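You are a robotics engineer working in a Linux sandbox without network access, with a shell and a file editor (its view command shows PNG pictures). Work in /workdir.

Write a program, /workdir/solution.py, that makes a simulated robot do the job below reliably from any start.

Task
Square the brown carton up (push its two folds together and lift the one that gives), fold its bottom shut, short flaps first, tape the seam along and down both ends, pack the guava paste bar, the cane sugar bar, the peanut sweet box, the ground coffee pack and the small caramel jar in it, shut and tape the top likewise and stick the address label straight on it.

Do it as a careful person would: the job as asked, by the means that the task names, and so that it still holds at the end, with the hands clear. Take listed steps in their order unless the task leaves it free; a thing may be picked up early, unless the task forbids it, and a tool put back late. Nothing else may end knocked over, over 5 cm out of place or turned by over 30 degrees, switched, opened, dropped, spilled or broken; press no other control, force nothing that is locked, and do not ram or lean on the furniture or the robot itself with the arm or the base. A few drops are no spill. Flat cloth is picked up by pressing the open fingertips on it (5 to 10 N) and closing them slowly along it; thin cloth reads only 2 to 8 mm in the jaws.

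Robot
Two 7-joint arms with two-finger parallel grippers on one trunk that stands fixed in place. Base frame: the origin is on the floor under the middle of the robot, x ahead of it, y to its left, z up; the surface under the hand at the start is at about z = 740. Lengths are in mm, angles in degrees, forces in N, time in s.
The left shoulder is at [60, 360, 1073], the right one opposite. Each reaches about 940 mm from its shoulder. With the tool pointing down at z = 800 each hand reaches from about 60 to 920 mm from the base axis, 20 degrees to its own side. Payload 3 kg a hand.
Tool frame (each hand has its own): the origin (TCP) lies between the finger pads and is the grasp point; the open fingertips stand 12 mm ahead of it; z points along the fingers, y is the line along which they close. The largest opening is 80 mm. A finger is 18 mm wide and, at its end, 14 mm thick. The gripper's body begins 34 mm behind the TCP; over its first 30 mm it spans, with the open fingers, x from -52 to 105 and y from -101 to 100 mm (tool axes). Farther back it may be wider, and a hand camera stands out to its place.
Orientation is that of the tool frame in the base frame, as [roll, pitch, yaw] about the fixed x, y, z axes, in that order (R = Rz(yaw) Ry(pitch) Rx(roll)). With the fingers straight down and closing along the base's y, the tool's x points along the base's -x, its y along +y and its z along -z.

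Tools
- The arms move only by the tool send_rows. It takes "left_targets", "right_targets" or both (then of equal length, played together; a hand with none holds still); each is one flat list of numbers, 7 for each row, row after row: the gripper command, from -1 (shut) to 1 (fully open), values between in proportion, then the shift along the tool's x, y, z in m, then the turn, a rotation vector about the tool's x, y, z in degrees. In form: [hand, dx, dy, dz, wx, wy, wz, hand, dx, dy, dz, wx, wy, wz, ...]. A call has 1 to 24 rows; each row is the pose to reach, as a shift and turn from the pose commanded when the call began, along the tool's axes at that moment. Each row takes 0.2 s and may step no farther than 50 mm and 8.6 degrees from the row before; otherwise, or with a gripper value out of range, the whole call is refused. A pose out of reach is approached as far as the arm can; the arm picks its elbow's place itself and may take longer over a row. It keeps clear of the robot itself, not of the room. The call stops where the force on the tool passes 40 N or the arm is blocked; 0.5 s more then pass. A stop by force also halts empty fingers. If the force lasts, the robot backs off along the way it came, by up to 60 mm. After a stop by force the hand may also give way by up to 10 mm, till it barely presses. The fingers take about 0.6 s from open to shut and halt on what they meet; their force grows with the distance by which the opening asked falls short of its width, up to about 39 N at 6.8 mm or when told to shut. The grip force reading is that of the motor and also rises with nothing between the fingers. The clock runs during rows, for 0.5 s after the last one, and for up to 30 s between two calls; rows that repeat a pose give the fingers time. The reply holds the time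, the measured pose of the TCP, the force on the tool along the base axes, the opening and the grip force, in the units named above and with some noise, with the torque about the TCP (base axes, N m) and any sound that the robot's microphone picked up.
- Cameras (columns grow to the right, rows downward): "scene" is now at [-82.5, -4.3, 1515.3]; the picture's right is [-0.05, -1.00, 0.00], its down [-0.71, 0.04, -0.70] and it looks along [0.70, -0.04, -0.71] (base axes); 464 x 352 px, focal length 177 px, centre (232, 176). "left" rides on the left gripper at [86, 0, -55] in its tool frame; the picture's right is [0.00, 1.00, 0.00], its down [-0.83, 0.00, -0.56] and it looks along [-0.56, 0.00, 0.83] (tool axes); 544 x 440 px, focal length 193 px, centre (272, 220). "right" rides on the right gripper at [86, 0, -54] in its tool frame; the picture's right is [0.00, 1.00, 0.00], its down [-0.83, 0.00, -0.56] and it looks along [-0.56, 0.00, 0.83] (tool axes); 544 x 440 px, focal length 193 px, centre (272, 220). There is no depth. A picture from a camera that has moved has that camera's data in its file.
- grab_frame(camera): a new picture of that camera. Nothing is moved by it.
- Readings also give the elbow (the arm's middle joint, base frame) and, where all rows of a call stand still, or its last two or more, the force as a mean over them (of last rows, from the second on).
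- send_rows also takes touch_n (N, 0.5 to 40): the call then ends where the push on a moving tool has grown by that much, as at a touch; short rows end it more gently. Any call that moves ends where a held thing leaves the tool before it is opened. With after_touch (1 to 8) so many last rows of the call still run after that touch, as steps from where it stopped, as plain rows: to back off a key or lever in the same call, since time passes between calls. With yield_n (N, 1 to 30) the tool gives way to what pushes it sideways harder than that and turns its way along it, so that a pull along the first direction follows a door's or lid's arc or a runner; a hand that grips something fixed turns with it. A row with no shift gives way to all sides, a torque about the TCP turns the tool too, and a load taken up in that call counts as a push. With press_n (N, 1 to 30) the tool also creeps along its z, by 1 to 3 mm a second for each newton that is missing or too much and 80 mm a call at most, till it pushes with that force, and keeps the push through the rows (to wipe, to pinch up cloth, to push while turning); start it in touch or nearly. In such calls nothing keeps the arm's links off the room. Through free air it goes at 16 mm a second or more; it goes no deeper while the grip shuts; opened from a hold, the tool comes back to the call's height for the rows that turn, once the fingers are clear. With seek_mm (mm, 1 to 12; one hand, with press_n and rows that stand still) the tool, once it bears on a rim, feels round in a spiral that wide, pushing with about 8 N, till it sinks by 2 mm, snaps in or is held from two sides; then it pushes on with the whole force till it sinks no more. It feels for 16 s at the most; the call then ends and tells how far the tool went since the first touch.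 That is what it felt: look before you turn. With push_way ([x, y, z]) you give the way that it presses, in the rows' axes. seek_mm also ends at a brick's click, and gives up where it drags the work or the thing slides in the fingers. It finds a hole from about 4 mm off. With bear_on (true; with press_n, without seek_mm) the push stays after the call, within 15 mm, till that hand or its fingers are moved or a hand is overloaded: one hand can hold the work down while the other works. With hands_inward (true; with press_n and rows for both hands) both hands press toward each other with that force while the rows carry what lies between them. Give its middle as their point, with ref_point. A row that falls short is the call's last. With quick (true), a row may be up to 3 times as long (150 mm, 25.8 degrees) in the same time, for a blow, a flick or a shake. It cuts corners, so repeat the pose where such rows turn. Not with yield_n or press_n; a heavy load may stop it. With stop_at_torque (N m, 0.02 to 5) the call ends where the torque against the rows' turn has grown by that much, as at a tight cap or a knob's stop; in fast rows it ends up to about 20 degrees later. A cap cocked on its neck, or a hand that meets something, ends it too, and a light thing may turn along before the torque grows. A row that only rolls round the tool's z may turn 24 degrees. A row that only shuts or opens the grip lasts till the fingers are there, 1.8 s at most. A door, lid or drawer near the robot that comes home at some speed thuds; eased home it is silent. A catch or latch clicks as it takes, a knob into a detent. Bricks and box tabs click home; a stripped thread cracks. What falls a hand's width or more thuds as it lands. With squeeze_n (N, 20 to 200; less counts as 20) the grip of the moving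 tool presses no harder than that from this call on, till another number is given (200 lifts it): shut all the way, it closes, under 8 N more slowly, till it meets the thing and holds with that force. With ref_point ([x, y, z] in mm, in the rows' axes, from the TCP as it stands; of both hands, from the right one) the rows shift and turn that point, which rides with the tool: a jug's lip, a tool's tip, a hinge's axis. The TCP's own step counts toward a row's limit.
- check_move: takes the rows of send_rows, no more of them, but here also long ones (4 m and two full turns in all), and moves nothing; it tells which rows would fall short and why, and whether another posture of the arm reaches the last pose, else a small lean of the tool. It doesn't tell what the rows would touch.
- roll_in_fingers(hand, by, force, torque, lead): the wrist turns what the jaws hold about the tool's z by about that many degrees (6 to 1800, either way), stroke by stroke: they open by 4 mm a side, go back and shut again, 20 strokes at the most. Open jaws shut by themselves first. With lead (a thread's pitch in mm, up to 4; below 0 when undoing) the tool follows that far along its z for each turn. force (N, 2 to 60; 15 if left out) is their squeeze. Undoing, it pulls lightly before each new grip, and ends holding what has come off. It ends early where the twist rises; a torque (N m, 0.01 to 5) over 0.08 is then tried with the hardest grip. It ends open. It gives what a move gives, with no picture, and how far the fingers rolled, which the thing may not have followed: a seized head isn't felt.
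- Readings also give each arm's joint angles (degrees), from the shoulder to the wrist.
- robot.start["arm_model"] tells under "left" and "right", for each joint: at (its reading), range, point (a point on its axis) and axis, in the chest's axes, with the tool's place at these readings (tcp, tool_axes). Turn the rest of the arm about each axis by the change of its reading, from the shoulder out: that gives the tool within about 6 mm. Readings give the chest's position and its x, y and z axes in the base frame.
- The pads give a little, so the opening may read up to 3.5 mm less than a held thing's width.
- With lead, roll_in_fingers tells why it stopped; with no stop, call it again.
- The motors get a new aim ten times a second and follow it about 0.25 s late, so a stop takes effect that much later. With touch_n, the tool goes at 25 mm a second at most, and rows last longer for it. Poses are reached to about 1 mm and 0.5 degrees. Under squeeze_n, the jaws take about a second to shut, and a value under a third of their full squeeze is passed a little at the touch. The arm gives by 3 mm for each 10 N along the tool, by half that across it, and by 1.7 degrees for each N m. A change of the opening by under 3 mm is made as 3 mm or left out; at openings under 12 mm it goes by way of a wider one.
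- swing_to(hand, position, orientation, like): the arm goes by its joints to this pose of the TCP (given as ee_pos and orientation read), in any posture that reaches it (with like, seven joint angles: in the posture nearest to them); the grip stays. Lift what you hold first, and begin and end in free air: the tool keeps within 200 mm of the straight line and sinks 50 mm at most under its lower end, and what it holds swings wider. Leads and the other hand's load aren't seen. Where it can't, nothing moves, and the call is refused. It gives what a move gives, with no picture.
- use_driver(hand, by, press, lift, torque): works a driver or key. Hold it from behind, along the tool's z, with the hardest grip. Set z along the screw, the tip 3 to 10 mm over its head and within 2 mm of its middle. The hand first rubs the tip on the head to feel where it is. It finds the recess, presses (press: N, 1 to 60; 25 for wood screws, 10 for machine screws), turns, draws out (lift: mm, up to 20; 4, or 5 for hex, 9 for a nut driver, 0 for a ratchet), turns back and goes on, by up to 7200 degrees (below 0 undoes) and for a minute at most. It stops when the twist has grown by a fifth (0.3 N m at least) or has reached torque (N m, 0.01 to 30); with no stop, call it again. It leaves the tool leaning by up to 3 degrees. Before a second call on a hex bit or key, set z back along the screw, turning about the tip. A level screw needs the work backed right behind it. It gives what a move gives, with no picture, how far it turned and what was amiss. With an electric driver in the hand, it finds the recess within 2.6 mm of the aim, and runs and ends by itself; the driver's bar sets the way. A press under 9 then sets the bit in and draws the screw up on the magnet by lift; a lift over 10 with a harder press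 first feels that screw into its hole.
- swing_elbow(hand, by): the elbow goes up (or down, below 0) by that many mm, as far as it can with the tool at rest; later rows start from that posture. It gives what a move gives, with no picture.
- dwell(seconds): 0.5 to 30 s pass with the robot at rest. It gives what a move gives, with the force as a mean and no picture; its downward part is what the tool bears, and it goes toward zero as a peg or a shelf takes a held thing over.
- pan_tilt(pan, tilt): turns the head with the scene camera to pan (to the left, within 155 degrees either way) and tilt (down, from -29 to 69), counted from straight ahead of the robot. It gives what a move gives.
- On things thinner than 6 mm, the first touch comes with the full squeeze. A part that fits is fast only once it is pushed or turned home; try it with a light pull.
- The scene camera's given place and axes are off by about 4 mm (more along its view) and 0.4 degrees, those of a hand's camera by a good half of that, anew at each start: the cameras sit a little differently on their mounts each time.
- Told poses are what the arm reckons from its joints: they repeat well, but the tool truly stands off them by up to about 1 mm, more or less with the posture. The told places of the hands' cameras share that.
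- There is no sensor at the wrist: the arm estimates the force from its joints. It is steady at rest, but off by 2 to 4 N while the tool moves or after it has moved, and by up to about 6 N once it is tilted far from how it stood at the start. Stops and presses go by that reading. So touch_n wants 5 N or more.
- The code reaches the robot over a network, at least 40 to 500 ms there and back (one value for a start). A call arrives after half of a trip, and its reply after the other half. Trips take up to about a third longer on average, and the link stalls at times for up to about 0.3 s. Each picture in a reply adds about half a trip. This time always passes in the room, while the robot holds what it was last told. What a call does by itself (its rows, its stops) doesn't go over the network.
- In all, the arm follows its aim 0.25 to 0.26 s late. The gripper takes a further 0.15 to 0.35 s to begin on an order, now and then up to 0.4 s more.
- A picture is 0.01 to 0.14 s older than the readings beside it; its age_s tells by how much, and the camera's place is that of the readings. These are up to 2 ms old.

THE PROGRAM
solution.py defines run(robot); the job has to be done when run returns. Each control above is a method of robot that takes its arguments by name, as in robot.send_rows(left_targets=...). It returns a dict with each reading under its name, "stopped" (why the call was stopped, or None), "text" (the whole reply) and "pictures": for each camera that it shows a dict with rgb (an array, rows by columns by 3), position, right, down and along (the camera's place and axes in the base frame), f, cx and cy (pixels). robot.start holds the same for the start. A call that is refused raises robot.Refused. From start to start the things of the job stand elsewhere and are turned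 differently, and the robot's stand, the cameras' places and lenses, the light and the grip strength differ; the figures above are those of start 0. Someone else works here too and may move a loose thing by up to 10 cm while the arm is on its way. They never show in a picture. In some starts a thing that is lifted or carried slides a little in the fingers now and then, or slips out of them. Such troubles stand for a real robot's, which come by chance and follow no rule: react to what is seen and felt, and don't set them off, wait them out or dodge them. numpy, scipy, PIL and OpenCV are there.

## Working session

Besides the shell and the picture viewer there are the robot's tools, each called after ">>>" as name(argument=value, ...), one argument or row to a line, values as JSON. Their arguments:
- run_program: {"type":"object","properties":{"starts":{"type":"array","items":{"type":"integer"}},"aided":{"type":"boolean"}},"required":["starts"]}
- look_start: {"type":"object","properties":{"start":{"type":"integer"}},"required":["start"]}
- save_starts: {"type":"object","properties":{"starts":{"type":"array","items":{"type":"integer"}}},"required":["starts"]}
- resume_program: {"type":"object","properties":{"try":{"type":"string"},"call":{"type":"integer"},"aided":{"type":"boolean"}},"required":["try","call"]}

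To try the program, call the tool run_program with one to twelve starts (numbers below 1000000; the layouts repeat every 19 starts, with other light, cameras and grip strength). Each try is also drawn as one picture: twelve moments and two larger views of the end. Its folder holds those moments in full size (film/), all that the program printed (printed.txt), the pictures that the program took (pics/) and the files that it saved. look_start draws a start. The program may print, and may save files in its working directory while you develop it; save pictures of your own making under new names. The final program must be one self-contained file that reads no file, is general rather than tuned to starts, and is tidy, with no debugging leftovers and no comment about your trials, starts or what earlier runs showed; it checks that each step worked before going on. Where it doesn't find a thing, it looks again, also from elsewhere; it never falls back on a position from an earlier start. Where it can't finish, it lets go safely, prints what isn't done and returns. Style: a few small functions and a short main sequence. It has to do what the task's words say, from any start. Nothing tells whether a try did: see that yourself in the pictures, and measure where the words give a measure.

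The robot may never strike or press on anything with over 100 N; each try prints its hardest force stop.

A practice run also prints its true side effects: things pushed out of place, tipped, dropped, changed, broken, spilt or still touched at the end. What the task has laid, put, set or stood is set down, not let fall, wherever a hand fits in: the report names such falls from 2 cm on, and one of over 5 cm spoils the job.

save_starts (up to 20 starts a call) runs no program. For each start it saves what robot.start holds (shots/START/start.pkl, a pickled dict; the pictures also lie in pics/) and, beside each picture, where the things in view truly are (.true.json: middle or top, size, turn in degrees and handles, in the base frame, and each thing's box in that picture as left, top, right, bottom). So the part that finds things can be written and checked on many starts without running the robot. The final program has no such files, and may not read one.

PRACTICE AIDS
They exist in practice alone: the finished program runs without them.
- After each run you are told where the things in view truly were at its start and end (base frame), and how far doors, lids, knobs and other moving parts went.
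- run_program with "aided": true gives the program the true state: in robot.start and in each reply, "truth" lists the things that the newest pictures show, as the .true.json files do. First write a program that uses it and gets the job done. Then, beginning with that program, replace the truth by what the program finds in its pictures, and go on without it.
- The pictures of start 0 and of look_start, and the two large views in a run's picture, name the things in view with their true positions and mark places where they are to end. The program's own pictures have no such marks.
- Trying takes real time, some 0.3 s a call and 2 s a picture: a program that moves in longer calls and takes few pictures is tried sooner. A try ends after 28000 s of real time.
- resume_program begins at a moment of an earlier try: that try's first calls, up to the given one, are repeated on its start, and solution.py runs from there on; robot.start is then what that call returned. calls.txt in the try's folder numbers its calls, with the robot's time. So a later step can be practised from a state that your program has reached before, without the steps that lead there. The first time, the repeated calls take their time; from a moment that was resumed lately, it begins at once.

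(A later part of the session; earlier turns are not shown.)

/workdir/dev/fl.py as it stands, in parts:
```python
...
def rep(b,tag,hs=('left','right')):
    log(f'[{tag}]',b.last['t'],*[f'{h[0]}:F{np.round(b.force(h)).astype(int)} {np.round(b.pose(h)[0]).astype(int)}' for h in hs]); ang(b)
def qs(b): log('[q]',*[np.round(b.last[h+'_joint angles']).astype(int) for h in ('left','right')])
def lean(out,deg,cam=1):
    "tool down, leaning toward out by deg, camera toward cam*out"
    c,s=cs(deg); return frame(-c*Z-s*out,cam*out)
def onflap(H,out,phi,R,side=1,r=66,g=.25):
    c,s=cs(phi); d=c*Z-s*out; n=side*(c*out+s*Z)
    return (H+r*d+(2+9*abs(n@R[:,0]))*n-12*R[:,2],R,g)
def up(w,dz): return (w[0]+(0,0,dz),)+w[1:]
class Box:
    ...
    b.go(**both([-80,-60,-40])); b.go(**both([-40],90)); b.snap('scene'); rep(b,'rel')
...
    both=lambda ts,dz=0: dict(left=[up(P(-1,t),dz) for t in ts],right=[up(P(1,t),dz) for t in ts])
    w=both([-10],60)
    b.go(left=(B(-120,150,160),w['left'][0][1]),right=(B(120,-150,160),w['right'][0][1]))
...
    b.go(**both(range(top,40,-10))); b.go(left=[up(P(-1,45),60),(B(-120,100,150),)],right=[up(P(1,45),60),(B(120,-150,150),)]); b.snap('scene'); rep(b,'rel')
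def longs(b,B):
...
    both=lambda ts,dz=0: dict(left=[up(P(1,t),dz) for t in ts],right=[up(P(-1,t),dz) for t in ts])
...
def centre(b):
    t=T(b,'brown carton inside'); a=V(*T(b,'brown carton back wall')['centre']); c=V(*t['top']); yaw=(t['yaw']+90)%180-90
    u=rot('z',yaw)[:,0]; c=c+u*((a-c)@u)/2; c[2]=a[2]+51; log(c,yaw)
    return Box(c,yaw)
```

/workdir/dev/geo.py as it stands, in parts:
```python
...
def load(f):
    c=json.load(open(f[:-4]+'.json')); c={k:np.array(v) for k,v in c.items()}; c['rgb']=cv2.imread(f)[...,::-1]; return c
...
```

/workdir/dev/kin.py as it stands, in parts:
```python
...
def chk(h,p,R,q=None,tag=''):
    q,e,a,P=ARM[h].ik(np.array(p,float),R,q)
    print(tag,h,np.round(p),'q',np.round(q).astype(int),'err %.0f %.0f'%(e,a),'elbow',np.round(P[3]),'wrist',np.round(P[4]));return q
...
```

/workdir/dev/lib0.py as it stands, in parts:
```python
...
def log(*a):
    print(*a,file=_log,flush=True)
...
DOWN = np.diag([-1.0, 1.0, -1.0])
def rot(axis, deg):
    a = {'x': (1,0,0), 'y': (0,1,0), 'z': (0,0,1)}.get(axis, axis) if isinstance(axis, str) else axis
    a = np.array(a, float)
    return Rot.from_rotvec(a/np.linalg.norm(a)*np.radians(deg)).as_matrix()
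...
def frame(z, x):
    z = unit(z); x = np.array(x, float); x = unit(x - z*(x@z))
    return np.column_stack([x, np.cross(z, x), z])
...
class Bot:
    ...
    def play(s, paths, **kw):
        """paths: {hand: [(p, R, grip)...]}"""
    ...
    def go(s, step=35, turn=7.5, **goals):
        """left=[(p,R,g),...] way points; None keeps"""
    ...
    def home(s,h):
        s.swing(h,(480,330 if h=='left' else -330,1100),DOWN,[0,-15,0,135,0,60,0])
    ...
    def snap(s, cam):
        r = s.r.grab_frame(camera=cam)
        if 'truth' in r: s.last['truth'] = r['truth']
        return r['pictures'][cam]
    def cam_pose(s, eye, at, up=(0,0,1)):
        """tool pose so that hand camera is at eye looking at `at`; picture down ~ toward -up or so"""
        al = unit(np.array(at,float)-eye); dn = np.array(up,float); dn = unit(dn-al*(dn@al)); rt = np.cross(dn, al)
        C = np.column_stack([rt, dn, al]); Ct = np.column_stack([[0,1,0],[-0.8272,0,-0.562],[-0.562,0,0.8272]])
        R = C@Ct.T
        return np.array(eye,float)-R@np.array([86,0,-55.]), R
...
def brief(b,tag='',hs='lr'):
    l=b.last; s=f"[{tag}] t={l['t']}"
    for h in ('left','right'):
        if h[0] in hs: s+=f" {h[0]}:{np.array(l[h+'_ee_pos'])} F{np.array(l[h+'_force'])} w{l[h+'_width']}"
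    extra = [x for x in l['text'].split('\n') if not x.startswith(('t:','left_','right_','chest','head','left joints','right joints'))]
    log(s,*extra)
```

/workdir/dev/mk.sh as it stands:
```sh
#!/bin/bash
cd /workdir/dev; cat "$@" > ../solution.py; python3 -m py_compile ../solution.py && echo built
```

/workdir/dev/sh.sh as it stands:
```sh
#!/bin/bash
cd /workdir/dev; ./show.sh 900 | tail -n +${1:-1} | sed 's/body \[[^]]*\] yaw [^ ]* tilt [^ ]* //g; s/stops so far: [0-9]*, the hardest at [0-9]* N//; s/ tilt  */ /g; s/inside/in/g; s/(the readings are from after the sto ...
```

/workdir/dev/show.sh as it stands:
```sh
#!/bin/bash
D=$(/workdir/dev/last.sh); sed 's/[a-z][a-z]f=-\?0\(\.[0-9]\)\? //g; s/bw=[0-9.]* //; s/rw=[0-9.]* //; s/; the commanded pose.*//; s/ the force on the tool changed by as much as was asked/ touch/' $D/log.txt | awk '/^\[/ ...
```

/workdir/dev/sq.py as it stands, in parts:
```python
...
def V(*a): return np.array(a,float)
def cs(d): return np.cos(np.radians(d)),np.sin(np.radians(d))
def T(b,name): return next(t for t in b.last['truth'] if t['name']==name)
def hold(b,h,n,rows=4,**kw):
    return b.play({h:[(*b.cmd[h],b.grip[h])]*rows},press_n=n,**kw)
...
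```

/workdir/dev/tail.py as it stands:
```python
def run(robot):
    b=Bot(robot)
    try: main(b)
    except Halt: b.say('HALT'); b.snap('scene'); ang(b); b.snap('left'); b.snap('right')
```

```bash
cd /workdir/dev; ./sh.sh 15 300
```

```text
[657.4 -43.6 927. ] -35.0
[splay] 96.1 l:F[-1 0 8] [746 80 934] r:F[1 3 6] [ 570 -168 934] | bbf=-97.4 fbf=-97.5 lw=85.4 in [651.0, -38.0, 921.0] yaw 145.0 
[rel] 99.8 l:F[1 0 1] [ 727 57 1086] r:F[0 2 0] [ 588 -144 1086] | bbf=-48.8 fbf=-48.8 ftf=1 lw=85.4 in [651.0, -38.0, 921.0] yaw 145.0 
[645.7 -34.3 927. ] -35.0
[q] [-64 24 102 128 -34 46 22] [ 14 40 8 62 -6 79 -124]
[short60] 110.3 l:F[-1 2 6] [585 9 970] r:F[2 1 5] [706 -77 970] | bbf=-48.8 fbf=-48.7 lbf=59.6 lw=87.5 rbf=59.3 in [651.0, -35.0, 921.0] yaw 147.0 
[q] [-25 31 62 117 -43 39 27] [ 11 40 14 75 4 74 -124]
[short] 112.8 l:F[1 0 5] [592 5 926] r:F[0 1 5] [701 -72 927] | bbf=-48.8 fbf=-48.7 lbf=103.4 lw=87.7 rbf=104.4 in [651.0, -34.0, 921.0] yaw 147.0 
[q] [-20 36 56 115 -49 37 30] [ 12 42 12 79 5 69 -125]
[rel] 117.2 l:F[1 0 0] [ 604 115 1077] r:F[0 4 0] [ 657 -227 1076] | bbf=-48.7 fbf=-48.7 lbf=52.9 lw=87.7 rbf=53.6 in [651.0, -35.0, 921.0] yaw 147.0 
[648.1 -33.1 927. ] -33.0
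[above] 122.7 l:F[1 1 2] [676 11 964] r:F[0 2 1] [ 507 -251 1048] | bbf=-48.7 fbf=-48.7 ftf=1.2 lbf=52.9 lw=87.7 rbf=53.6 in [651.0, -35.0, 921.0] yaw 147.0 
[hold45] 124.4 l:F[0 1 5] [677 11 938] r:F[1 2 0] [ 507 -251 1048] | bbf=-48.7 fbf=-48.7 ftf=1.2 lbf=56.1 lw=87.4 rbf=55.9 in [652.0, -35.0, 921.0] yaw 147.0 
[hold25] 126.0 l:F[1 2 7] [677 10 919] r:F[1 2 0] [ 507 -251 1048] | bbf=-48.7 fbf=-57.2 ftf=1.1 lbf=70.8 lw=87.2 rbf=70.6 in [651.0, -36.0, 921.0] yaw 147.0 
[hold10] 127.3 l:F[0 3 8] [677 10 905] r:F[1 1 0] [ 507 -251 1048] | bbf=-48.7 fbf=-67.3 lbf=80.5 lw=87.1 rbf=80.5 in [651.0, -36.0, 921.0] yaw 147.0 
[hold3] 128.5 l:F[0 2 8] [677 10 898] r:F[0 2 0] [ 507 -251 1048] | bbf=-48.7 fbf=-73.1 lbf=85.2 lw=87.1 rbf=85.2 in [651.0, -37.0, 921.0] yaw 147.0 
[hold0] 129.4 l:F[ 1 1 11] [677 10 897] r:F[0 2 0] [ 507 -251 1048] | bbf=-48.7 fbf=-73.7 lbf=85.7 lw=87.3 rbf=85.7 in [651.0, -36.0, 921.0] yaw 147.0 
[r30] 134.6 l:F[1 2 7] [677 11 895] r:F[-1 -2 1] [612 -88 997] | bbf=17 fbf=-65.6 ftf=2.2 lbf=89.9 lw=87.7 rbf=89.9 in [660.0, -22.0, 927.0] yaw 147.0 
[r54] 136.2 l:F[2 2 6] [677 11 895] r:F[-1 -2 3] [626 -67 977] | bbf=46.3 fbf=-65.3 ftf=7.8 lbf=88.7 lw=87.9 rbf=88.7 in [662.0, -19.0, 924.0] yaw 147.0 
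[left off] 139.5 l:F[0 1 0] [ 778 168 1037] r:F[0 0 0] [627 -67 976] | bbf=2.7 fbf=-48.6 lbf=52.9 lw=89 rbf=56.5 in [683.0, 17.0, 921.0] yaw 147.0 
!! ['stopped in row 5 (right hand): the force on the tool passed its limit at 40 N 
[HALT] t=141.3 stop=stopped in row 5 (right hand): the force on the tool passed its limit at 40 N 
 l [762.5, 144.5, 978.9] [179.9, 33.5, 57.3] F [5.0, 4.5, 4.6] T [0.16, 0.05, -0.21] w 49.7 0.1 q [-22, 70, 70, 56, -29, 88, -96] err [0. 0. 0.]
 r [626.4, -78.8, 979.5] [-180.0, 34.9, -123.1] F [-2.5, -3.4, 0.7] T [0.11, 0.0, 0.03] w 50.2 0.1 q [12, 13, 16, 125, 49, 18, -75] err [ 0.8 -11.1 2.1]
 ['', 'stopped in row 5 (right hand): the force on the tool passed its limit at 40 N | bbf=3.9 fbf=-56.4 lbf=52.8 lw=89.8 rbf=56.5 in [674.0, 5.0, 926.0] yaw 147.0 
```

```bash
cd /workdir/dev
sed -n 28,50p ../runs/029_start17/calls.txt | tr '\n' ';'
python3 - <<'E'
s=open('fl.py').read()
i=s.index('def shorts'); j=s.index('def centre')
new='''def shorts(b,B,top=135):
    def P(sg,t): return onflap(B(sg*122,0,-4),sg*B.u,t,lean(sg*B.u,np.interp(t,[0,60,105,135],[0 if sg>0 else 15,15,15,2])),r=np.interp(t,[0,90,135,150],[68,58,50,44]))
    both=lambda ts,dz=0: dict(left=[up(P(-1,t),dz) for t in ts],right=[up(P(1,t),dz) for t in ts])
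    w=both([-10],60)
    b.go(left=(B(-120,150,160),w['left'][0][1]),right=(B(120,-150,160),w['right'][0][1]))
    b.go(**w); b.go(**both([-10])); b.go(**both(range(-10,106,5))); rep(b,'short105')
    b.go(**both(list(range(110,top+1,5)))); rep(b,'short'); qs(b)
    b.go(**both(range(top,40,-10))); b.go(left=[up(P(-1,45),60),(B(-120,100,150),)],right=[up(P(1,45),60),(B(120,-150,150),)]); b.snap('scene'); rep(b,'rel')
def longs(b,B):
    P=lambda sg,t: onflap(B(0,sg*86.5,0),sg*B.w,t,lean(sg*B.w,np.interp(t,[-60,0,60],[10,15,30])))
    both=lambda ts,dz=0: dict(left=[up(P(1,t),dz) for t in ts],right=[up(P(-1,t),dz) for t in ts])
    w=both([-70],90)
    b.go(left=(B(0,190,150),w['left'][0][1]),right=(B(0,-190,150),w['right'][0][1]))
    b.go(left=(B(0,190,20),),right=(B(0,-190,20),))
    b.go(**both(range(-66,1,6))); rep(b,'0')
    for t in (6,12,18,24,30,40,50,60): b.go(**both([t-3,t])); rep(b,str(t))
    b.go(**both(list(range(66,91,6))+[90]*5)); rep(b,'90'); qs(b)
    b.go(**both(range(80,10,-10))); b.go(left=(B(0,150,150),),right=(B(0,-150,150),)); b.snap('scene'); rep(b,'rel')
'''
open('fl.py','w').write(s[:i]+new+s[j:])
E
cat > e8.py <<'E'
def main(b):
    shorts(b,centre(b)); longs(b,centre(b))
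E
./mk.sh lib0.py sq.py fl.py e8.py tail.py
```

```text
28 70.1 s grab_frame;29 72.8 s send_rows;30 73.0 s grab_frame;31 74.7 s send_rows;32 76.1 s send_rows;33 76.3 s grab_frame;34 78.8 s swing_to;35 81.8 s swing_to;36 82.1 s grab_frame;37 87.1 s send_rows;38 91.0 s send_rows;39 96.1 s send_rows;40 98.2 s send_rows;41 99.8 s send_rows;42 100.1 s grab_frame;43 103.6 s send_rows;44 105.3 s send_rows;45 106.5 s send_rows;46 110.3 s send_rows;47 112.8 s send_rows;48 115.0 s send_rows;49 117.2 s send_rows;50 117.4 s grab_frame;built
```

>>> resume_program(
  try="runs/029_start17",
  call=42,
  aided=true,
)

```text
start 17: the program ran to its end; ended at 134 s after 18 calls; force stops 1, the hardest at 46 N; side effects: sweets carton back bottom is still touched; sweets carton front bottom is still touched; picture: runs/030_start17/film.png
truly, at the start (base frame, mm): guava paste bar middle [888.0, 256.0, 756.0], turned 135.0 degrees; brown carton inside top [665.0, 75.0, 828.0], turned -90.0 degrees; cane sugar bar middle [648.0, 271.0, 754.0], turned -12.0 degrees; peanut sweet box middle [821.0, 438.0, 757.0], turned -116.0 degrees; ground coffee pack middle [712.0, 410.0, 759.0], turned -14.0 degrees; small caramel jar middle [658.0, 490.0, 770.0], turned -168.0 degrees; address label middle [695.0, -485.0, 815.0], turned -90.0 degrees; brown carton back wall middle [710.0, -95.0, 752.0], turned to 178.0 degrees (shut 90.0, open 0.0); brown carton back bottom flap middle [616.0, -95.0, 752.0], turned to 0.0 degrees (shut 90.0, open 0.0); brown carton back top flap middle [804.0, -95.0, 752.0], turned to 0.0 degrees (shut 90.0, open 0.0); brown carton left bottom flap middle [620.0, 110.0, 749.0], turned to 0.0 degrees (shut 90.0, open 0.0); red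 tape gun middle [724.0, -316.0, 769.0], turned 2.0 degrees; brown carton front bottom flap middle [616.0, 75.0, 742.0], turned to 0.0 degrees (shut 90.0, open 0.0); brown carton left wall middle [710.0, 110.0, 749.0], turned to 2.0 degrees (shut 90.0, open 0.0); brown carton front top flap middle [804.0, 75.0, 742.0], turned to 0.0 degrees (shut 90.0, open 0.0)
truly, at the end (base frame, mm): brown carton middle [696.0, 44.0, 876.0], turned 147.0 degrees; guava paste bar middle [888.0, 256.0, 756.0], turned 135.0 degrees; brown carton inside top [649.0, -29.0, 921.0], turned 147.0 degrees; cane sugar bar middle [648.0, 271.0, 754.0], turned -12.0 degrees; peanut sweet box middle [821.0, 438.0, 757.0], turned -116.0 degrees; ground coffee pack middle [712.0, 410.0, 759.0], turned -14.0 degrees; small caramel jar middle [658.0, 490.0, 770.0], turned -168.0 degrees; address label middle [695.0, -485.0, 815.0], turned -90.0 degrees; brown carton back bottom flap middle [605.0, -98.0, 970.0], turned to 6.7 degrees (shut 90.0, open 0.0); brown carton front bottom flap middle [693.0, 40.0, 970.0], turned to 6.7 degrees (shut 90.0, open 0.0); brown carton back wall middle [602.0, -102.0, 876.0], turned to 90.1 degrees (shut 90.0, open 0.0); brown carton left bottom flap middle [717.0, -73.0, 938.0], turned to 69.6 degrees (shut 90.0, open 0.0); brown carton right bottom flap middle [580.0, 15.0, 938.0], turned to 69.6 degrees (shut 90.0, open 0.0); brown carton left wall middle [751.0, -95.0, 876.0], turned to 89.9 degrees (shut 90.0, open 0.0); brown carton right wall middle [546.0, 37.0, 876.0], turned to 89.9 degrees (shut 90.0, open 0.0); brown carton back top flap middle [602.0, -102.0, 783.0], turned to -0.2 degrees (shut 90.0, open 0.0)
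truly, parts that move: brown carton back wall turns from 90 (shut) to 0 (open) degrees: 178 at the start, 45 to 178 on the way, 90.1 at the end; brown carton back bottom flap turns from 90 (shut) to 0 (open) degrees: 0 at the start, -97.4 to 7 on the way, 6.7 at the end; brown carton back top flap turns from 90 (shut) to 0 (open) degrees: 0 at the start, -0.9 to 0.9 on the way, -0.2 at the end; brown carton left bottom flap turns from 90 (shut) to 0 (open) degrees: 0 at the start, 0 to 132.5 on the way, 69.6 at the end; brown carton front bottom flap turns from 90 (shut) to 0 (open) degrees: 0 at the start, -97.5 to 7 on the way, 6.7 at the end; brown carton left wall turns from 90 (shut) to 0 (open) degrees: 2 at the start, 2 to 135 on the way, 89.9 at the end; brown carton front top flap turns from 90 (shut) to 0 (open) degrees: 0 at the start, 0 to 1 on the way, 0.8 at the end; brown carton left top flap turns from 90 (shut) to 0 (open) degrees: 0 at the start, 0 to 0 on the way, 0 at the end
```

```bash
cd /workdir/dev; ./sh.sh 1 250
```

```text
[645.7 -34.3 927. ] -35.0
[short105] 112.1 l:F[4 0 6] [590 5 930] r:F[-2 4 4] [702 -72 928] | bbf=-48.7 fbf=-48.7 lbf=102.6 lw=87.8 rbf=101.3 in [651.0, -34.0, 921.0] yaw 147.0 
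[short] 114.9 l:F[ 4 -2 4] [580 12 907] r:F[-3 4 2] [710 -78 906] | bbf=-48.7 lbf=132.5 lw=87.8 rbf=133.2 in [650.0, -33.0, 921.0] yaw 147.0 
[q] [-17 40 56 109 -42 52 25] [ -7 47 40 84 -30 61 -106]
[rel] 119.8 l:F[0 2 2] [ 605 116 1077] r:F[0 2 1] [ 658 -226 1077] | bbf=-48.7 fbf=-48.6 lbf=69.6 lw=87.7 rbf=69.5 in [650.0, -34.0, 921.0] yaw 147.0 
[647.5 -32.4 927. ] -33.0
[0] 128.4 l:F[3 3 1] [ 702 52 1006] r:F[-1 0 1] [ 593 -117 1005] | lbf=69.3 lw=87.5 rbf=69.2 in [650.0, -34.0, 921.0] yaw 147.0 
[6] 129.6 l:F[3 4 0] [ 698 46 1004] r:F[-1 -1 1] [ 597 -111 1005] | bbf=6.6 fbf=6.6 lbf=69.4 lw=89.9 rbf=69.3 in [646.0, -32.0, 921.0] yaw 147.0 
[12] 130.8 l:F[11 16 2] [ 699 47 1006] r:F[-10 -16 4] [ 600 -109 1005] | bbf=6.8 fbf=6.8 lbf=69.4 lw=89.9 rbf=69.4 in [648.0, -30.0, 921.0] yaw 147.0 
[18] 131.9 l:F[18 28 5] [ 700 48 1006] r:F[-19 -28 6] [ 603 -108 1003] | bbf=7 fbf=7 lbf=69.6 lw=89.9 rbf=69.5 in [649.0, -28.0, 921.0] yaw 147.0 
!! ['stopped in row 2 (right hand): the force on the tool passed its limit at 46 N 
[HALT] t=132.9 stop=stopped in row 2 (right hand): the force on the tool passed its limit at 46 N 
 l [700.7, 48.6, 1005.5] [179.9, 18.3, 57.4] F [3.7, 4.6, 1.3] T [0.02, 0.0, -0.09] w 50.0 0.0 q [-23, 62, 74, 76, -41, 79, -78] err [0. 0. 0.]
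 r [603.2, -110.3, 1001.7] [179.7, 18.5, -123.0] F [-2.2, -3.5, 0.0] T [0.16, 0.13, 0.17] w 50.2 0.0 q [-37, 14, 61, 126, -3, 32, -33] err [0. 0. 0.]
 ['', 'stopped in row 2 (right hand): the force on the tool passed its limit at 46 N | bbf=6.7 fbf=6.7 lbf=69.6 lw=89.9 rbf=69.6 in [649.0, -29.0, 921.0] yaw 147.0 
```

```bash
cd /workdir/dev
sed -i 's/def shorts(b,B,top=135)/def shorts(b,B,top=155)/; s/for t in (6,12,18,24,30,40,50,60): b.go(\*\*both(\[t-3,t\]))/for t in (12,24,36,48,60): b.go(**both([t-9,t-6,t-3,t]))/' fl.py; ./mk.sh lib0.py sq.py fl.py e8.py tail.py
```

```text
built
```

>>> resume_program(
  try="runs/029_start17",
  call=42,
  aided=true,
)

```text
start 17: the program ran to its end; ended at 139 s after 17 calls; force stops 1, the hardest at 57 N; side effects: sweets carton back bottom is still touched; sweets carton front bottom is still touched; picture: runs/031_start17/film.png
truly, at the start (base frame, mm): guava paste bar middle [888.0, 256.0, 756.0], turned 135.0 degrees; brown carton inside top [665.0, 75.0, 828.0], turned -90.0 degrees; cane sugar bar middle [648.0, 271.0, 754.0], turned -12.0 degrees; peanut sweet box middle [821.0, 438.0, 757.0], turned -116.0 degrees; ground coffee pack middle [712.0, 410.0, 759.0], turned -14.0 degrees; small caramel jar middle [658.0, 490.0, 770.0], turned -168.0 degrees; address label middle [695.0, -485.0, 815.0], turned -90.0 degrees; brown carton back wall middle [710.0, -95.0, 752.0], turned to 178.0 degrees (shut 90.0, open 0.0); brown carton back bottom flap middle [616.0, -95.0, 752.0], turned to 0.0 degrees (shut 90.0, open 0.0); brown carton back top flap middle [804.0, -95.0, 752.0], turned to 0.0 degrees (shut 90.0, open 0.0); brown carton left bottom flap middle [620.0, 110.0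, 749.0], turned to 0.0 degrees (shut 90.0, open 0.0); red tape gun middle [724.0, -316.0, 769.0], turned 2.0 degrees; brown carton front bottom flap middle [616.0, 75.0, 742.0], turned to 0.0 degrees (shut 90.0, open 0.0); brown carton left wall middle [710.0, 110.0, 749.0], turned to 2.0 degrees (shut 90.0, open 0.0); brown carton front top flap middle [804.0, 75.0, 742.0], turned to 0.0 degrees (shut 90.0, open 0.0)
truly, at the end (base frame, mm): brown carton middle [699.0, 38.0, 876.0], turned 147.0 degrees; guava paste bar middle [888.0, 256.0, 756.0], turned 135.0 degrees; brown carton inside top [652.0, -35.0, 921.0], turned 147.0 degrees; cane sugar bar middle [648.0, 271.0, 754.0], turned -12.0 degrees; peanut sweet box middle [821.0, 438.0, 757.0], turned -116.0 degrees; ground coffee pack middle [712.0, 410.0, 759.0], turned -14.0 degrees; small caramel jar middle [658.0, 490.0, 770.0], turned -168.0 degrees; address label middle [695.0, -485.0, 815.0], turned -90.0 degrees; brown carton back bottom flap middle [610.0, -100.0, 969.0], turned to 13.6 degrees (shut 90.0, open 0.0); brown carton front bottom flap middle [694.0, 30.0, 969.0], turned to 12.9 degrees (shut 90.0, open 0.0); brown carton back wall middle [605.0, -108.0, 876.0], turned to 90.1 degrees (shut 90.0, open 0.0); brown carton left bottom flap middle [719.0, -78.0, 931.0], turned to 79.1 degrees (shut 90.0, open 0.0); brown carton right bottom flap middle [585.0, 8.0, 931.0], turned to 79.9 degrees (shut 90.0, open 0.0); brown carton left wall middle [754.0, -101.0, 876.0], turned to 89.9 degrees (shut 90.0, open 0.0); brown carton right wall middle [550.0, 31.0, 876.0], turned to 89.9 degrees (shut 90.0, open 0.0); brown carton back top flap middle [605.0, -108.0, 783.0], turned to 0.3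 degrees (shut 90.0, open 0.0)
truly, parts that move: brown carton back wall turns from 90 (shut) to 0 (open) degrees: 178 at the start, 90.1 to 178 on the way, 90.1 at the end; brown carton back bottom flap turns from 90 (shut) to 0 (open) degrees: 0 at the start, -48.8 to 13.9 on the way, 13.6 at the end; brown carton back top flap turns from 90 (shut) to 0 (open) degrees: 0 at the start, -1.9 to 1.1 on the way, 0.3 at the end; brown carton left bottom flap turns from 90 (shut) to 0 (open) degrees: 0 at the start, 0 to 146.9 on the way, 79.1 at the end; brown carton front bottom flap turns from 90 (shut) to 0 (open) degrees: 0 at the start, -48.8 to 12.9 on the way, 12.9 at the end; brown carton left wall turns from 90 (shut) to 0 (open) degrees: 2 at the start, 2 to 89.9 on the way, 89.9 at the end; brown carton front top flap turns from 90 (shut) to 0 (open) degrees: 0 at the start, 0 to 1 on the way, 0.5 at the end; brown carton right bottom flap turns from 90 (shut) to 0 (open) degrees: 0.1 at the start, 0.1 to 150.7 on the way, 79.9 at the end
```

```bash
cd /workdir/dev; ./sh.sh 1 250
```

```text
[645.7 -34.3 927. ] -35.0
[short105] 114.3 l:F[1 1 7] [589 4 929] r:F[-3 3 4] [701 -72 929] | bbf=-48.7 fbf=-48.6 lbf=101.9 lw=87.7 rbf=102 in [649.0, -36.0, 921.0] yaw 147.0 
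[short] 118.0 l:F[ 5 -4 7] [570 17 902] r:F[-3 7 6] [721 -85 903] | bbf=-48.8 lbf=146.9 lw=87.9 rbf=150.7 in [649.0, -36.0, 921.0] yaw 148.0 
[q] [-18 38 57 112 -43 50 26] [ -6 48 38 82 -29 62 -108]
[rel] 123.6 l:F[-1 1 1] [ 604 116 1077] r:F[-1 1 0] [ 657 -226 1076] | bbf=-48.8 fbf=-48.6 lbf=78.3 lw=87.7 rbf=80 in [649.0, -37.0, 921.0] yaw 147.0 
[646.7 -35.5 927. ] -33.0
[0] 133.6 l:F[1 2 1] [ 702 49 1005] r:F[-1 0 0] [ 592 -120 1006] | bbf=1.6 btf=1.1 fbf=-1.9 lbf=78.1 lw=87.9 rbf=79.8 in [650.0, -41.0, 921.0] yaw 147.0 
[12] 135.1 l:F[2 4 0] [ 694 37 1005] r:F[-1 -2 2] [ 600 -108 1004] | bbf=12.9 btf=1.1 fbf=10.8 lbf=78.1 lw=89.7 rbf=80.1 in [649.0, -39.0, 921.0] yaw 147.0 
[24] 136.7 l:F[17 27 6] [ 695 39 1006] r:F[-18 -26 7] [ 606 -106 1003] | bbf=13.9 btf=-1.9 fbf=12.8 lbf=78.6 lw=89.8 rbf=80.2 in [652.0, -35.0, 921.0] yaw 147.0 
!! ['stopped in row 2 (left hand): the force on the tool passed its limit at 57 N 
[HALT] t=137.8 stop=stopped in row 2 (left hand): the force on the tool passed its limit at 57 N 
 l [695.3, 38.9, 1004.5] [179.7, 20.4, 56.9] F [2.7, 3.6, 0.6] T [0.17, -0.11, 0.09] w 50.0 0.0 q [-23, 64, 76, 76, -42, 79, -78] err [0. 0. 0.]
 r [606.7, -108.6, 1000.7] [179.3, 20.1, -123.6] F [-2.3, -3.6, 0.4] T [0.23, 0.28, 0.25] w 50.2 0.0 q [-35, 14, 59, 126, 0, 30, -35] err [0. 0. 0.]
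 ['', 'stopped in row 2 (left hand): the force on the tool passed its limit at 57 N | bbf=13.5 fbf=12.8 lbf=79 lw=89.8 rbf=79.9 in [652.0, -35.0, 921.0] yaw 147.0 
```

```bash
cd /workdir/dev
python3 - <<'E'
s=open('fl.py').read().replace('top=155','top=125')
i=s.index('def longs'); j=s.index('def centre')
new='''def longs(b,B):
    P=lambda sg,t: onflap(B(0,sg*86.5,0),sg*B.w,t,lean(sg*B.w,np.interp(t,[-60,0,60],[10,25,45])),r=np.interp(t,[0,60],[66,52]))
    Rh=lean(B.w,0)
    b.go(left=(B(0,100,150),Rh,1),right=(B(0,-190,150),)+P(-1,-66)[1:])
    b.go(left=[(B(0,40,130),),(B(0,40,55),)],right=[(B(0,-190,60),),(B(0,-190,20),)])
    b.go(left=(B(0,40,7),),step=8); rep(b,'hold')
    b.go(right=[P(-1,t) for t in range(-66,1,6)]); rep(b,'r0')
    for t in (24,48,72): b.go(right=[P(-1,k) for k in range(t-18,t+1,6)]); rep(b,'r%d'%t)
    b.go(right=[P(-1,t) for t in (78,84,90,93)]); rep(b,'r90'); qs(b)
    b.go(left=[(B(0,45,70),),(B(0,100,130),),(B(0,190,130),)+P(1,-66)[1:],(B(0,190,20),)]); rep(b,'left off')
    b.go(left=[P(1,t) for t in range(-66,1,6)]); rep(b,'l0')
    b.go(left=[P(1,t) for t in range(6,55,6)]); rep(b,'l54')
    b.go(left=[P(1,t) for t in (60,66,72,78,84,90,93,93,93)]); rep(b,'l90'); qs(b)
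    both=lambda ts,dz=0: dict(left=[up(P(1,t),dz) for t in ts],right=[up(P(-1,t),dz) for t in ts])
    b.go(**both(range(80,10,-10))); b.go(left=(B(0,150,150),),right=(B(0,-150,150),)); b.snap('scene'); rep(b,'rel')
'''
open('fl.py','w').write(s[:i]+new+s[j:])
E
./mk.sh lib0.py sq.py fl.py e8.py tail.py
```

```text
built
```

>>> resume_program(
  try="runs/029_start17",
  call=42,
  aided=true,
)

```text
start 17: the program ran to its end; ended at 155 s after 23 calls; force stops 0; side effects: none; picture: runs/032_start17/film.png
truly, at the start (base frame, mm): guava paste bar middle [888.0, 256.0, 756.0], turned 135.0 degrees; brown carton inside top [665.0, 75.0, 828.0], turned -90.0 degrees; cane sugar bar middle [648.0, 271.0, 754.0], turned -12.0 degrees; peanut sweet box middle [821.0, 438.0, 757.0], turned -116.0 degrees; ground coffee pack middle [712.0, 410.0, 759.0], turned -14.0 degrees; small caramel jar middle [658.0, 490.0, 770.0], turned -168.0 degrees; address label middle [695.0, -485.0, 815.0], turned -90.0 degrees; brown carton back wall middle [710.0, -95.0, 752.0], turned to 178.0 degrees (shut 90.0, open 0.0); brown carton back bottom flap middle [616.0, -95.0, 752.0], turned to 0.0 degrees (shut 90.0, open 0.0); brown carton back top flap middle [804.0, -95.0, 752.0], turned to 0.0 degrees (shut 90.0, open 0.0); brown carton left bottom flap middle [620.0, 110.0, 749.0], turned to 0.0 degrees (shut 90.0, open 0.0); red tape gun middle [724.0, -316.0, 769.0], turned 2.0 degrees; brown carton front bottom flap middle [616.0, 75.0, 742.0], turned to 0.0 degrees (shut 90.0, open 0.0); brown carton left wall middle [710.0, 110.0, 749.0], turned to 2.0 degrees (shut 90.0, open 0.0); brown carton front top flap middle [804.0, 75.0, 742.0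], turned to 0.0 degrees (shut 90.0, open 0.0)
truly, at the end (base frame, mm): brown carton middle [696.0, 37.0, 876.0], turned 147.0 degrees; guava paste bar middle [888.0, 256.0, 756.0], turned 135.0 degrees; brown carton inside top [649.0, -36.0, 921.0], turned 147.0 degrees; cane sugar bar middle [648.0, 271.0, 754.0], turned -12.0 degrees; peanut sweet box middle [821.0, 438.0, 757.0], turned -116.0 degrees; ground coffee pack middle [712.0, 410.0, 759.0], turned -14.0 degrees; small caramel jar middle [658.0, 490.0, 770.0], turned -168.0 degrees; address label middle [695.0, -485.0, 815.0], turned -90.0 degrees; brown carton front bottom flap middle [681.0, 13.0, 959.0], turned to 41.5 degrees (shut 90.0, open 0.0); brown carton back bottom flap middle [615.0, -77.0, 955.0], turned to 50.0 degrees (shut 90.0, open 0.0); brown carton back wall middle [597.0, -105.0, 876.0], turned to 92.1 degrees (shut 90.0, open 0.0); brown carton right bottom flap middle [580.0, 8.0, 924.0], turned to 88.8 degrees (shut 90.0, open 0.0); brown carton left bottom flap middle [713.0, -76.0, 924.0], turned to 88.6 degrees (shut 90.0, open 0.0); brown carton right wall middle [544.0, 33.0, 876.0], turned to 87.9 degrees (shut 90.0, open 0.0); brown carton left wall middle [749.0, -101.0, 876.0], turned to 87.9 degrees (shut 90.0, open 0.0); brown carton back top flap middle [597.0, -105.0, 783.0], turned to 0.8 degrees (shut 90.0, open 0.0)
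truly, parts that move: brown carton back wall turns from 90 (shut) to 0 (open) degrees: 178 at the start, 91.8 to 178 on the way, 92.1 at the end; brown carton back bottom flap turns from 90 (shut) to 0 (open) degrees: 0 at the start, -48.8 to 90 on the way, 50 at the end; brown carton back top flap turns from 90 (shut) to 0 (open) degrees: 0 at the start, 0 to 0.8 on the way, 0.8 at the end; brown carton left bottom flap turns from 90 (shut) to 0 (open) degrees: 0 at the start, 0 to 123 on the way, 88.6 at the end; brown carton front bottom flap turns from 90 (shut) to 0 (open) degrees: 0 at the start, -48.8 to 89.4 on the way, 41.5 at the end; brown carton left wall turns from 90 (shut) to 0 (open) degrees: 2 at the start, 2 to 88.2 on the way, 87.9 at the end; brown carton front top flap turns from 90 (shut) to 0 (open) degrees: 0 at the start, 0 to 1.6 on the way, 1.2 at the end; brown carton right bottom flap turns from 90 (shut) to 0 (open) degrees: 0.1 at the start, 0.1 to 122.1 on the way, 88.8 at the end
```

```bash
cd /workdir/dev; ./sh.sh 3 250
```

```text
[short] 116.2 l:F[3 1 4] [584 9 913] r:F[-4 4 2] [707 -75 912] | bbf=-48.7 lbf=123 lw=88.2 rbf=122.1 in [648.0, -34.0, 921.0] yaw 147.0 
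[q] [-18 38 57 112 -44 47 26] [ 9 41 18 84 -6 60 -119]
[rel] 121.1 l:F[0 0 0] [ 604 116 1077] r:F[-1 2 0] [ 658 -226 1076] | bbf=-48.7 fbf=-48.6 lbf=64.1 lw=88 rbf=63.6 in [649.0, -35.0, 921.0] yaw 147.0 
[646.3 -33.3 927. ] -33.0
[hold] 129.4 l:F[-1 1 4] [668 0 936] r:F[1 2 2] [ 543 -193 947] | bbf=-48.7 fbf=-48.6 lbf=91.5 lw=87.7 rbf=91 in [649.0, -35.0, 921.0] yaw 147.0 
[r0] 132.8 l:F[1 2 4] [668 1 935] r:F[-2 -1 0] [ 591 -119 1004] | bbf=-1.5 fbf=-48.6 lbf=92.1 lw=87.7 rbf=91.7 in [650.0, -35.0, 922.0] yaw 147.0 
[r24] 134.3 l:F[0 2 3] [668 0 935] r:F[ 0 -1 1] [606 -95 996] | bbf=24.5 fbf=-48.6 ftf=1.4 lbf=91.8 lw=87.7 rbf=91.3 in [650.0, -35.0, 921.0] yaw 147.0 
[r48] 135.9 l:F[-2 2 4] [668 0 935] r:F[-1 -1 4] [617 -78 977] | bbf=46.9 fbf=-48.6 ftf=1.4 lbf=91.7 lw=87.7 rbf=91.3 in [650.0, -35.0, 921.0] yaw 147.0 
[r72] 137.4 l:F[0 0 3] [668 1 935] r:F[0 1 6] [621 -72 960] | bbf=69.6 fbf=-48.6 ftf=1.3 lbf=91.6 lw=87.7 rbf=91.3 in [650.0, -35.0, 921.0] yaw 147.0 
[r90] 139.0 l:F[-1 2 4] [668 1 935] r:F[ 0 -2 7] [623 -68 944] | bbf=89.6 fbf=-48.6 ftf=1.6 lbf=91.6 lw=87.7 rbf=91.3 in [650.0, -34.0, 921.0] yaw 147.0 
[q] [-14 58 65 84 -53 73 -66] [ -11 23 43 122 81 8 -111]
[left off] 142.1 l:F[0 1 2] [750 127 947] r:F[ 1 -2 7] [623 -68 944] | bbf=89.9 fbf=-48.6 lbf=89.7 lw=87.7 rbf=89.7 in [650.0, -34.0, 921.0] yaw 147.0 
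[l0] 145.5 l:F[2 4 0] [ 702 52 1005] r:F[ 0 -3 6] [623 -68 944] | bbf=90 lbf=89.7 lw=87.7 rbf=89.7 in [650.0, -34.0, 921.0] yaw 147.0 
[l54] 148.0 l:F[1 2 7] [675 11 973] r:F[ 1 -2 5] [623 -68 944] | bbf=90 fbf=52.9 lbf=89.7 lw=87.7 rbf=89.7 in [650.0, -34.0, 921.0] yaw 147.0 
[l90] 150.6 l:F[3 2 7] [670 2 944] r:F[ 0 -2 6] [623 -68 944] | bbf=90 fbf=89.4 lbf=89.7 lw=87.7 rbf=89.7 in [650.0, -35.0, 921.0] yaw 147.0 
[q] [-26 78 78 79 -30 71 -84] [ -11 23 43 122 81 8 -111]
[rel] 154.6 l:F[1 1 1] [ 728 92 1077] r:F[1 2 1] [ 564 -159 1078] | bbf=50 fbf=41.5 lbf=88.6 lw=87.9 rbf=88.8 in [649.0, -36.0, 921.0] yaw 147.0 
```

```bash
cd /workdir/dev
tail -3 ../runs/032_start17/calls.txt; cat > tp.py <<'E'
GA=45; ROLLER=V(GA-236,-31,0)
def gunpose(B,u,z,g):
    c,s=cs(g); R=frame(B.w,s*B.u+c*Z)
    return (B(u,0,z)-R@ROLLER,R,-1)
def pick_gun(b,h,yaw):
    R=rot('z',yaw)@DOWN; p=V(*h)-GA*R[:,0]
    b.go(right=[(p+(0,0,260),R,.3),(p+(0,0,50),)]); 
    for dz in (20,10,5,1): b.go(right=(p+(0,0,dz),),step=6); brief(b,'gun%d'%dz,'r')
    b.go(right=(None,R,-1)); b.play({'right':[(*b.cmd['right'],-1)]*4})
    b.go(right=(p+(0,0,300),)); brief(b,'gun','r')
def look(b,eye,at,up=(0,0,-1),h='left'):
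    p,R=b.cam_pose(V(*eye),at,up); b.go(**{h:(p,R)}); b.snap(h)
E
python3 - <<'E'
from kin import *
import json
for f in ('sq.py','fl.py','tp.py'): exec(open(f).read())
for t in json.load(open('/workdir/shots/17/pics/000_scene.true.json')) if True else []:
    if 'gun' in str(t): print(t)
B=Box((647,-35,927),-33); q=[0,10,0,110,0,60,0]
q=chk('right',(700,-316,1070),DOWN,q)
for u,z,g in ((200,50,45),(136,-55,45),(136,-55,20),(136,12,20),(60,14,0),(-60,14,-10),(-122,14,-20),(-136,0,-60),(-136,-55,-70),(-136,-55,-90),(-136,-55,-40)):
    p,R,_=gunpose(B,u,z,g); q=chk('right',p,R,q,str((u,z,g)))
E
```

```text
63 152.9 s send_rows
64 154.6 s send_rows
65 154.9 s grab_frame
 right [ 700 -316 1070] q [ 2 16  2 97 -1 67  4] err 0 0 elbow [ 228. -350. 1353.] wrist [ 612. -323. 1277.]
(200, 50, 45) right [ 946. -229. 1090.] q [-10  61  23  48  83  51 114] err 0 0 elbow [ 375. -382. 1158.] wrist [ 765. -358. 1122.]
(136, -55, 45) right [ 893. -195.  985.] q [-15  57  29  71  93  49  92] err 0 0 elbow [ 365. -402. 1183.] wrist [ 726. -333. 1045.]
(136, -55, 20) right [ 840. -161. 1041.] q [-19  44  33  87 101  47  62] err 0 0 elbow [ 329. -403. 1254.] wrist [ 679. -302. 1107.]
(136, 12, 20) right [ 840. -161. 1108.] q [-19  38  34  87  99  45  68] err 0 0 elbow [ 310. -397. 1280.] wrist [ 672. -298. 1166.]
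(60, 14, 0) right [ 723.  -85. 1132.] q [-22  19  42 110 118  44  37] err 0 0 elbow [ 231. -371. 1351.] wrist [ 566. -229. 1202.]
(-60, 14, -10) right [ 594.   -1. 1134.] q [-20   1  49 128 139  46  20] err 0 0 elbow [ 139. -323. 1387.] wrist [ 445. -151. 1211.]
(-122, 14, -20) right [ 514.   51. 1131.] q [-15  -8  53 135 153  46   7] err 0 0 elbow [  82. -297. 1393.] wrist [ 369. -101. 1210.]
(-136, 0, -60) right [ 407.  121. 1049.] q [-40  37  88 142 164  47 -88] err 17 5 elbow [ 262. -420. 1323.] wrist [ 344.  -97. 1115.]
(-136, -55, -70) right [391. 131. 966.] q [ -31   71   76  140  164   53 -131] err 0 0 elbow [ 363. -448. 1157.] wrist [ 343.  -84. 1010.]
(-136, -55, -90) right [373. 143. 903.] q [ -21   67   66  139  159   62 -142] err 0 0 elbow [ 371. -396. 1166.] wrist [318. -68. 957.]
(-136, -55, -40) right [ 450.   93. 1038.] q [-38  24  83 140 162  50 -53] err 7 2 elbow [ 220. -382. 1357.] wrist [ 360.  -98. 1124.]
```

```bash
cd /workdir/dev; python3 - <<'E'
import json
d=json.load(open('/workdir/shots/17/pics/000_scene.true.json'))
d=d if isinstance(d,list) else d.get('things',d)
for t in (d if isinstance(d,list) else d.items()):
    if 'gun' in str(t) or 'label' in str(t): print(t)
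E
cat > e9.py <<'E'
def main(b):
    B=centre(b)
    b.go(right=(B(0,-250,200),RR)); b.home('right'); b.snap('scene')
    t=T(b,'red tape gun'); log(t)
    pick_gun(b,t['handles'][0],t['yaw']-2)
    b.go(right=[((760,-300,1130),rot('z',40)@DOWN),gunpose(B,200,50,45)]); qs(b); b.snap('scene')
    Rh=lean(-B.u,10)
    b.go(left=[(B(-70,60,150),Rh,1),(B(-70,0,120),),(B(-70,0,75),)]); b.go(left=(B(-70,0,19),),step=8); rep(b,'h1')
    hold(b,'left',15,8,bear_on=True,push_way=list(Rh.T@-Z)); rep(b,'hold'); qs(b)
    b.go(right=[gunpose(B,160,-55,45),gunpose(B,143,-55,45)]); rep(b,'near wall'); qs(b); b.snap('scene')
E
./mk.sh lib0.py sq.py fl.py tp.py e9.py tail.py
```

```text
{'name': 'address label', 'centre': [695.0, -485.0, 815.0], 'size': [76.0, 114.0, 0.0], 'yaw': -90.0, 'tilt': 0, 'foot_top_z': [814.0, 816.0], 'box': [312, 171, 332, 185]}
{'name': 'red tape gun', 'centre': [724.0, -316.0, 769.0], 'size': [307.0, 125.0, 58.0], 'yaw': 2.0, 'tilt': 0, 'foot_top_z': [740.0, 798.0], 'handles': [[631.0, -337.0, 769.0]], 'box': [276, 160, 301, 201]}
built
```

>>> resume_program(
  try="runs/032_start17",
  call=65,
  aided=true,
)

```text
start 17: the program crashed; ended at 161 s after 3 calls; force stops 0; side effects: none; picture: runs/033_start17/film.png
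truly, at the start (base frame, mm): guava paste bar middle [888.0, 256.0, 756.0], turned 135.0 degrees; brown carton inside top [665.0, 75.0, 828.0], turned -90.0 degrees; cane sugar bar middle [648.0, 271.0, 754.0], turned -12.0 degrees; peanut sweet box middle [821.0, 438.0, 757.0], turned -116.0 degrees; ground coffee pack middle [712.0, 410.0, 759.0], turned -14.0 degrees; small caramel jar middle [658.0, 490.0, 770.0], turned -168.0 degrees; address label middle [695.0, -485.0, 815.0], turned -90.0 degrees; brown carton back wall middle [710.0, -95.0, 752.0], turned to 178.0 degrees (shut 90.0, open 0.0); brown carton back bottom flap middle [616.0, -95.0, 752.0], turned to 0.0 degrees (shut 90.0, open 0.0); brown carton back top flap middle [804.0, -95.0, 752.0], turned to 0.0 degrees (shut 90.0, open 0.0); brown carton left bottom flap middle [620.0, 110.0, 749.0], turned to 0.0 degrees (shut 90.0, open 0.0); red tape gun middle [724.0, -316.0, 769.0], turned 2.0 degrees; brown carton front bottom flap middle [616.0, 75.0, 742.0], turned to 0.0 degrees (shut 90.0, open 0.0); brown carton left wall middle [710.0, 110.0, 749.0], turned to 2.0 degrees (shut 90.0, open 0.0); brown carton front top flap middle [804.0, 75.0, 742.0], turned to 0.0 degrees (shut 90.0, open 0.0)
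truly, at the end (base frame, mm): brown carton middle [696.0, 37.0, 876.0], turned 147.0 degrees; guava paste bar middle [888.0, 256.0, 756.0], turned 135.0 degrees; brown carton inside top [649.0, -36.0, 921.0], turned 147.0 degrees; cane sugar bar middle [648.0, 271.0, 754.0], turned -12.0 degrees; peanut sweet box middle [821.0, 438.0, 757.0], turned -116.0 degrees; ground coffee pack middle [712.0, 410.0, 759.0], turned -14.0 degrees; small caramel jar middle [658.0, 490.0, 770.0], turned -168.0 degrees; address label middle [695.0, -485.0, 815.0], turned -90.0 degrees; brown carton front bottom flap middle [681.0, 13.0, 959.0], turned to 41.5 degrees (shut 90.0, open 0.0); brown carton left bottom flap middle [713.0, -76.0, 924.0], turned to 88.6 degrees (shut 90.0, open 0.0); brown carton right bottom flap middle [580.0, 8.0, 924.0], turned to 88.8 degrees (shut 90.0, open 0.0); brown carton back bottom flap middle [615.0, -77.0, 955.0], turned to 50.0 degrees (shut 90.0, open 0.0); brown carton right wall middle [544.0, 33.0, 876.0], turned to 87.9 degrees (shut 90.0, open 0.0); brown carton left wall middle [749.0, -101.0, 876.0], turned to 87.9 degrees (shut 90.0, open 0.0); brown carton front top flap middle [696.0, 36.0, 783.0], turned to 1.2 degrees (shut 90.0, open 0.0); brown carton back wall middle [597.0, -105.0, 876.0], turned to 92.1 degrees (shut 90.0, open 0.0)
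truly, parts that move: brown carton back wall turns from 90 (shut) to 0 (open) degrees: 178 at the start, 91.8 to 178 on the way, 92.1 at the end; brown carton back bottom flap turns from 90 (shut) to 0 (open) degrees: 0 at the start, -48.8 to 90 on the way, 50 at the end; brown carton back top flap turns from 90 (shut) to 0 (open) degrees: 0 at the start, 0 to 0.8 on the way, 0.8 at the end; brown carton left bottom flap turns from 90 (shut) to 0 (open) degrees: 0 at the start, 0 to 123 on the way, 88.6 at the end; brown carton front bottom flap turns from 90 (shut) to 0 (open) degrees: 0 at the start, -48.8 to 89.4 on the way, 41.5 at the end; brown carton left wall turns from 90 (shut) to 0 (open) degrees: 2 at the start, 2 to 88.2 on the way, 87.9 at the end; brown carton front top flap turns from 90 (shut) to 0 (open) degrees: 0 at the start, 0 to 1.6 on the way, 1.2 at the end; brown carton right bottom flap turns from 90 (shut) to 0 (open) degrees: 0.1 at the start, 0.1 to 122.1 on the way, 88.8 at the end
Traceback (most recent call last):
  File "solution.py", line 234, in run
    try: main(b)
         ~~~~^^^
  File "solution.py", line 225, in main
    t=T(b,'red tape gun'); log(t)
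  File "solution.py", line 112, in T
    def T(b,name): return next(t for t in b.last['truth'] if t['name']==name)
                          ~~~~^^^^^^^^^^^^^^^^^^^^^^^^^^^^^^^^^^^^^^^^^^^^^^^
StopIteration
```

```bash
cd /workdir/dev; ./sh.sh 1 250
```

```text
[646.5 -34.4 927. ] -33.0
```

```bash
cd /workdir/dev; sed -i "/red tape gun/d; s/pick_gun(b,t\['handles'\]\[0\],t\['yaw'\]-2)/pick_gun(b,(631,-337,769),0)/" e9.py; ./mk.sh lib0.py sq.py fl.py tp.py e9.py tail.py
```

```text
built
```

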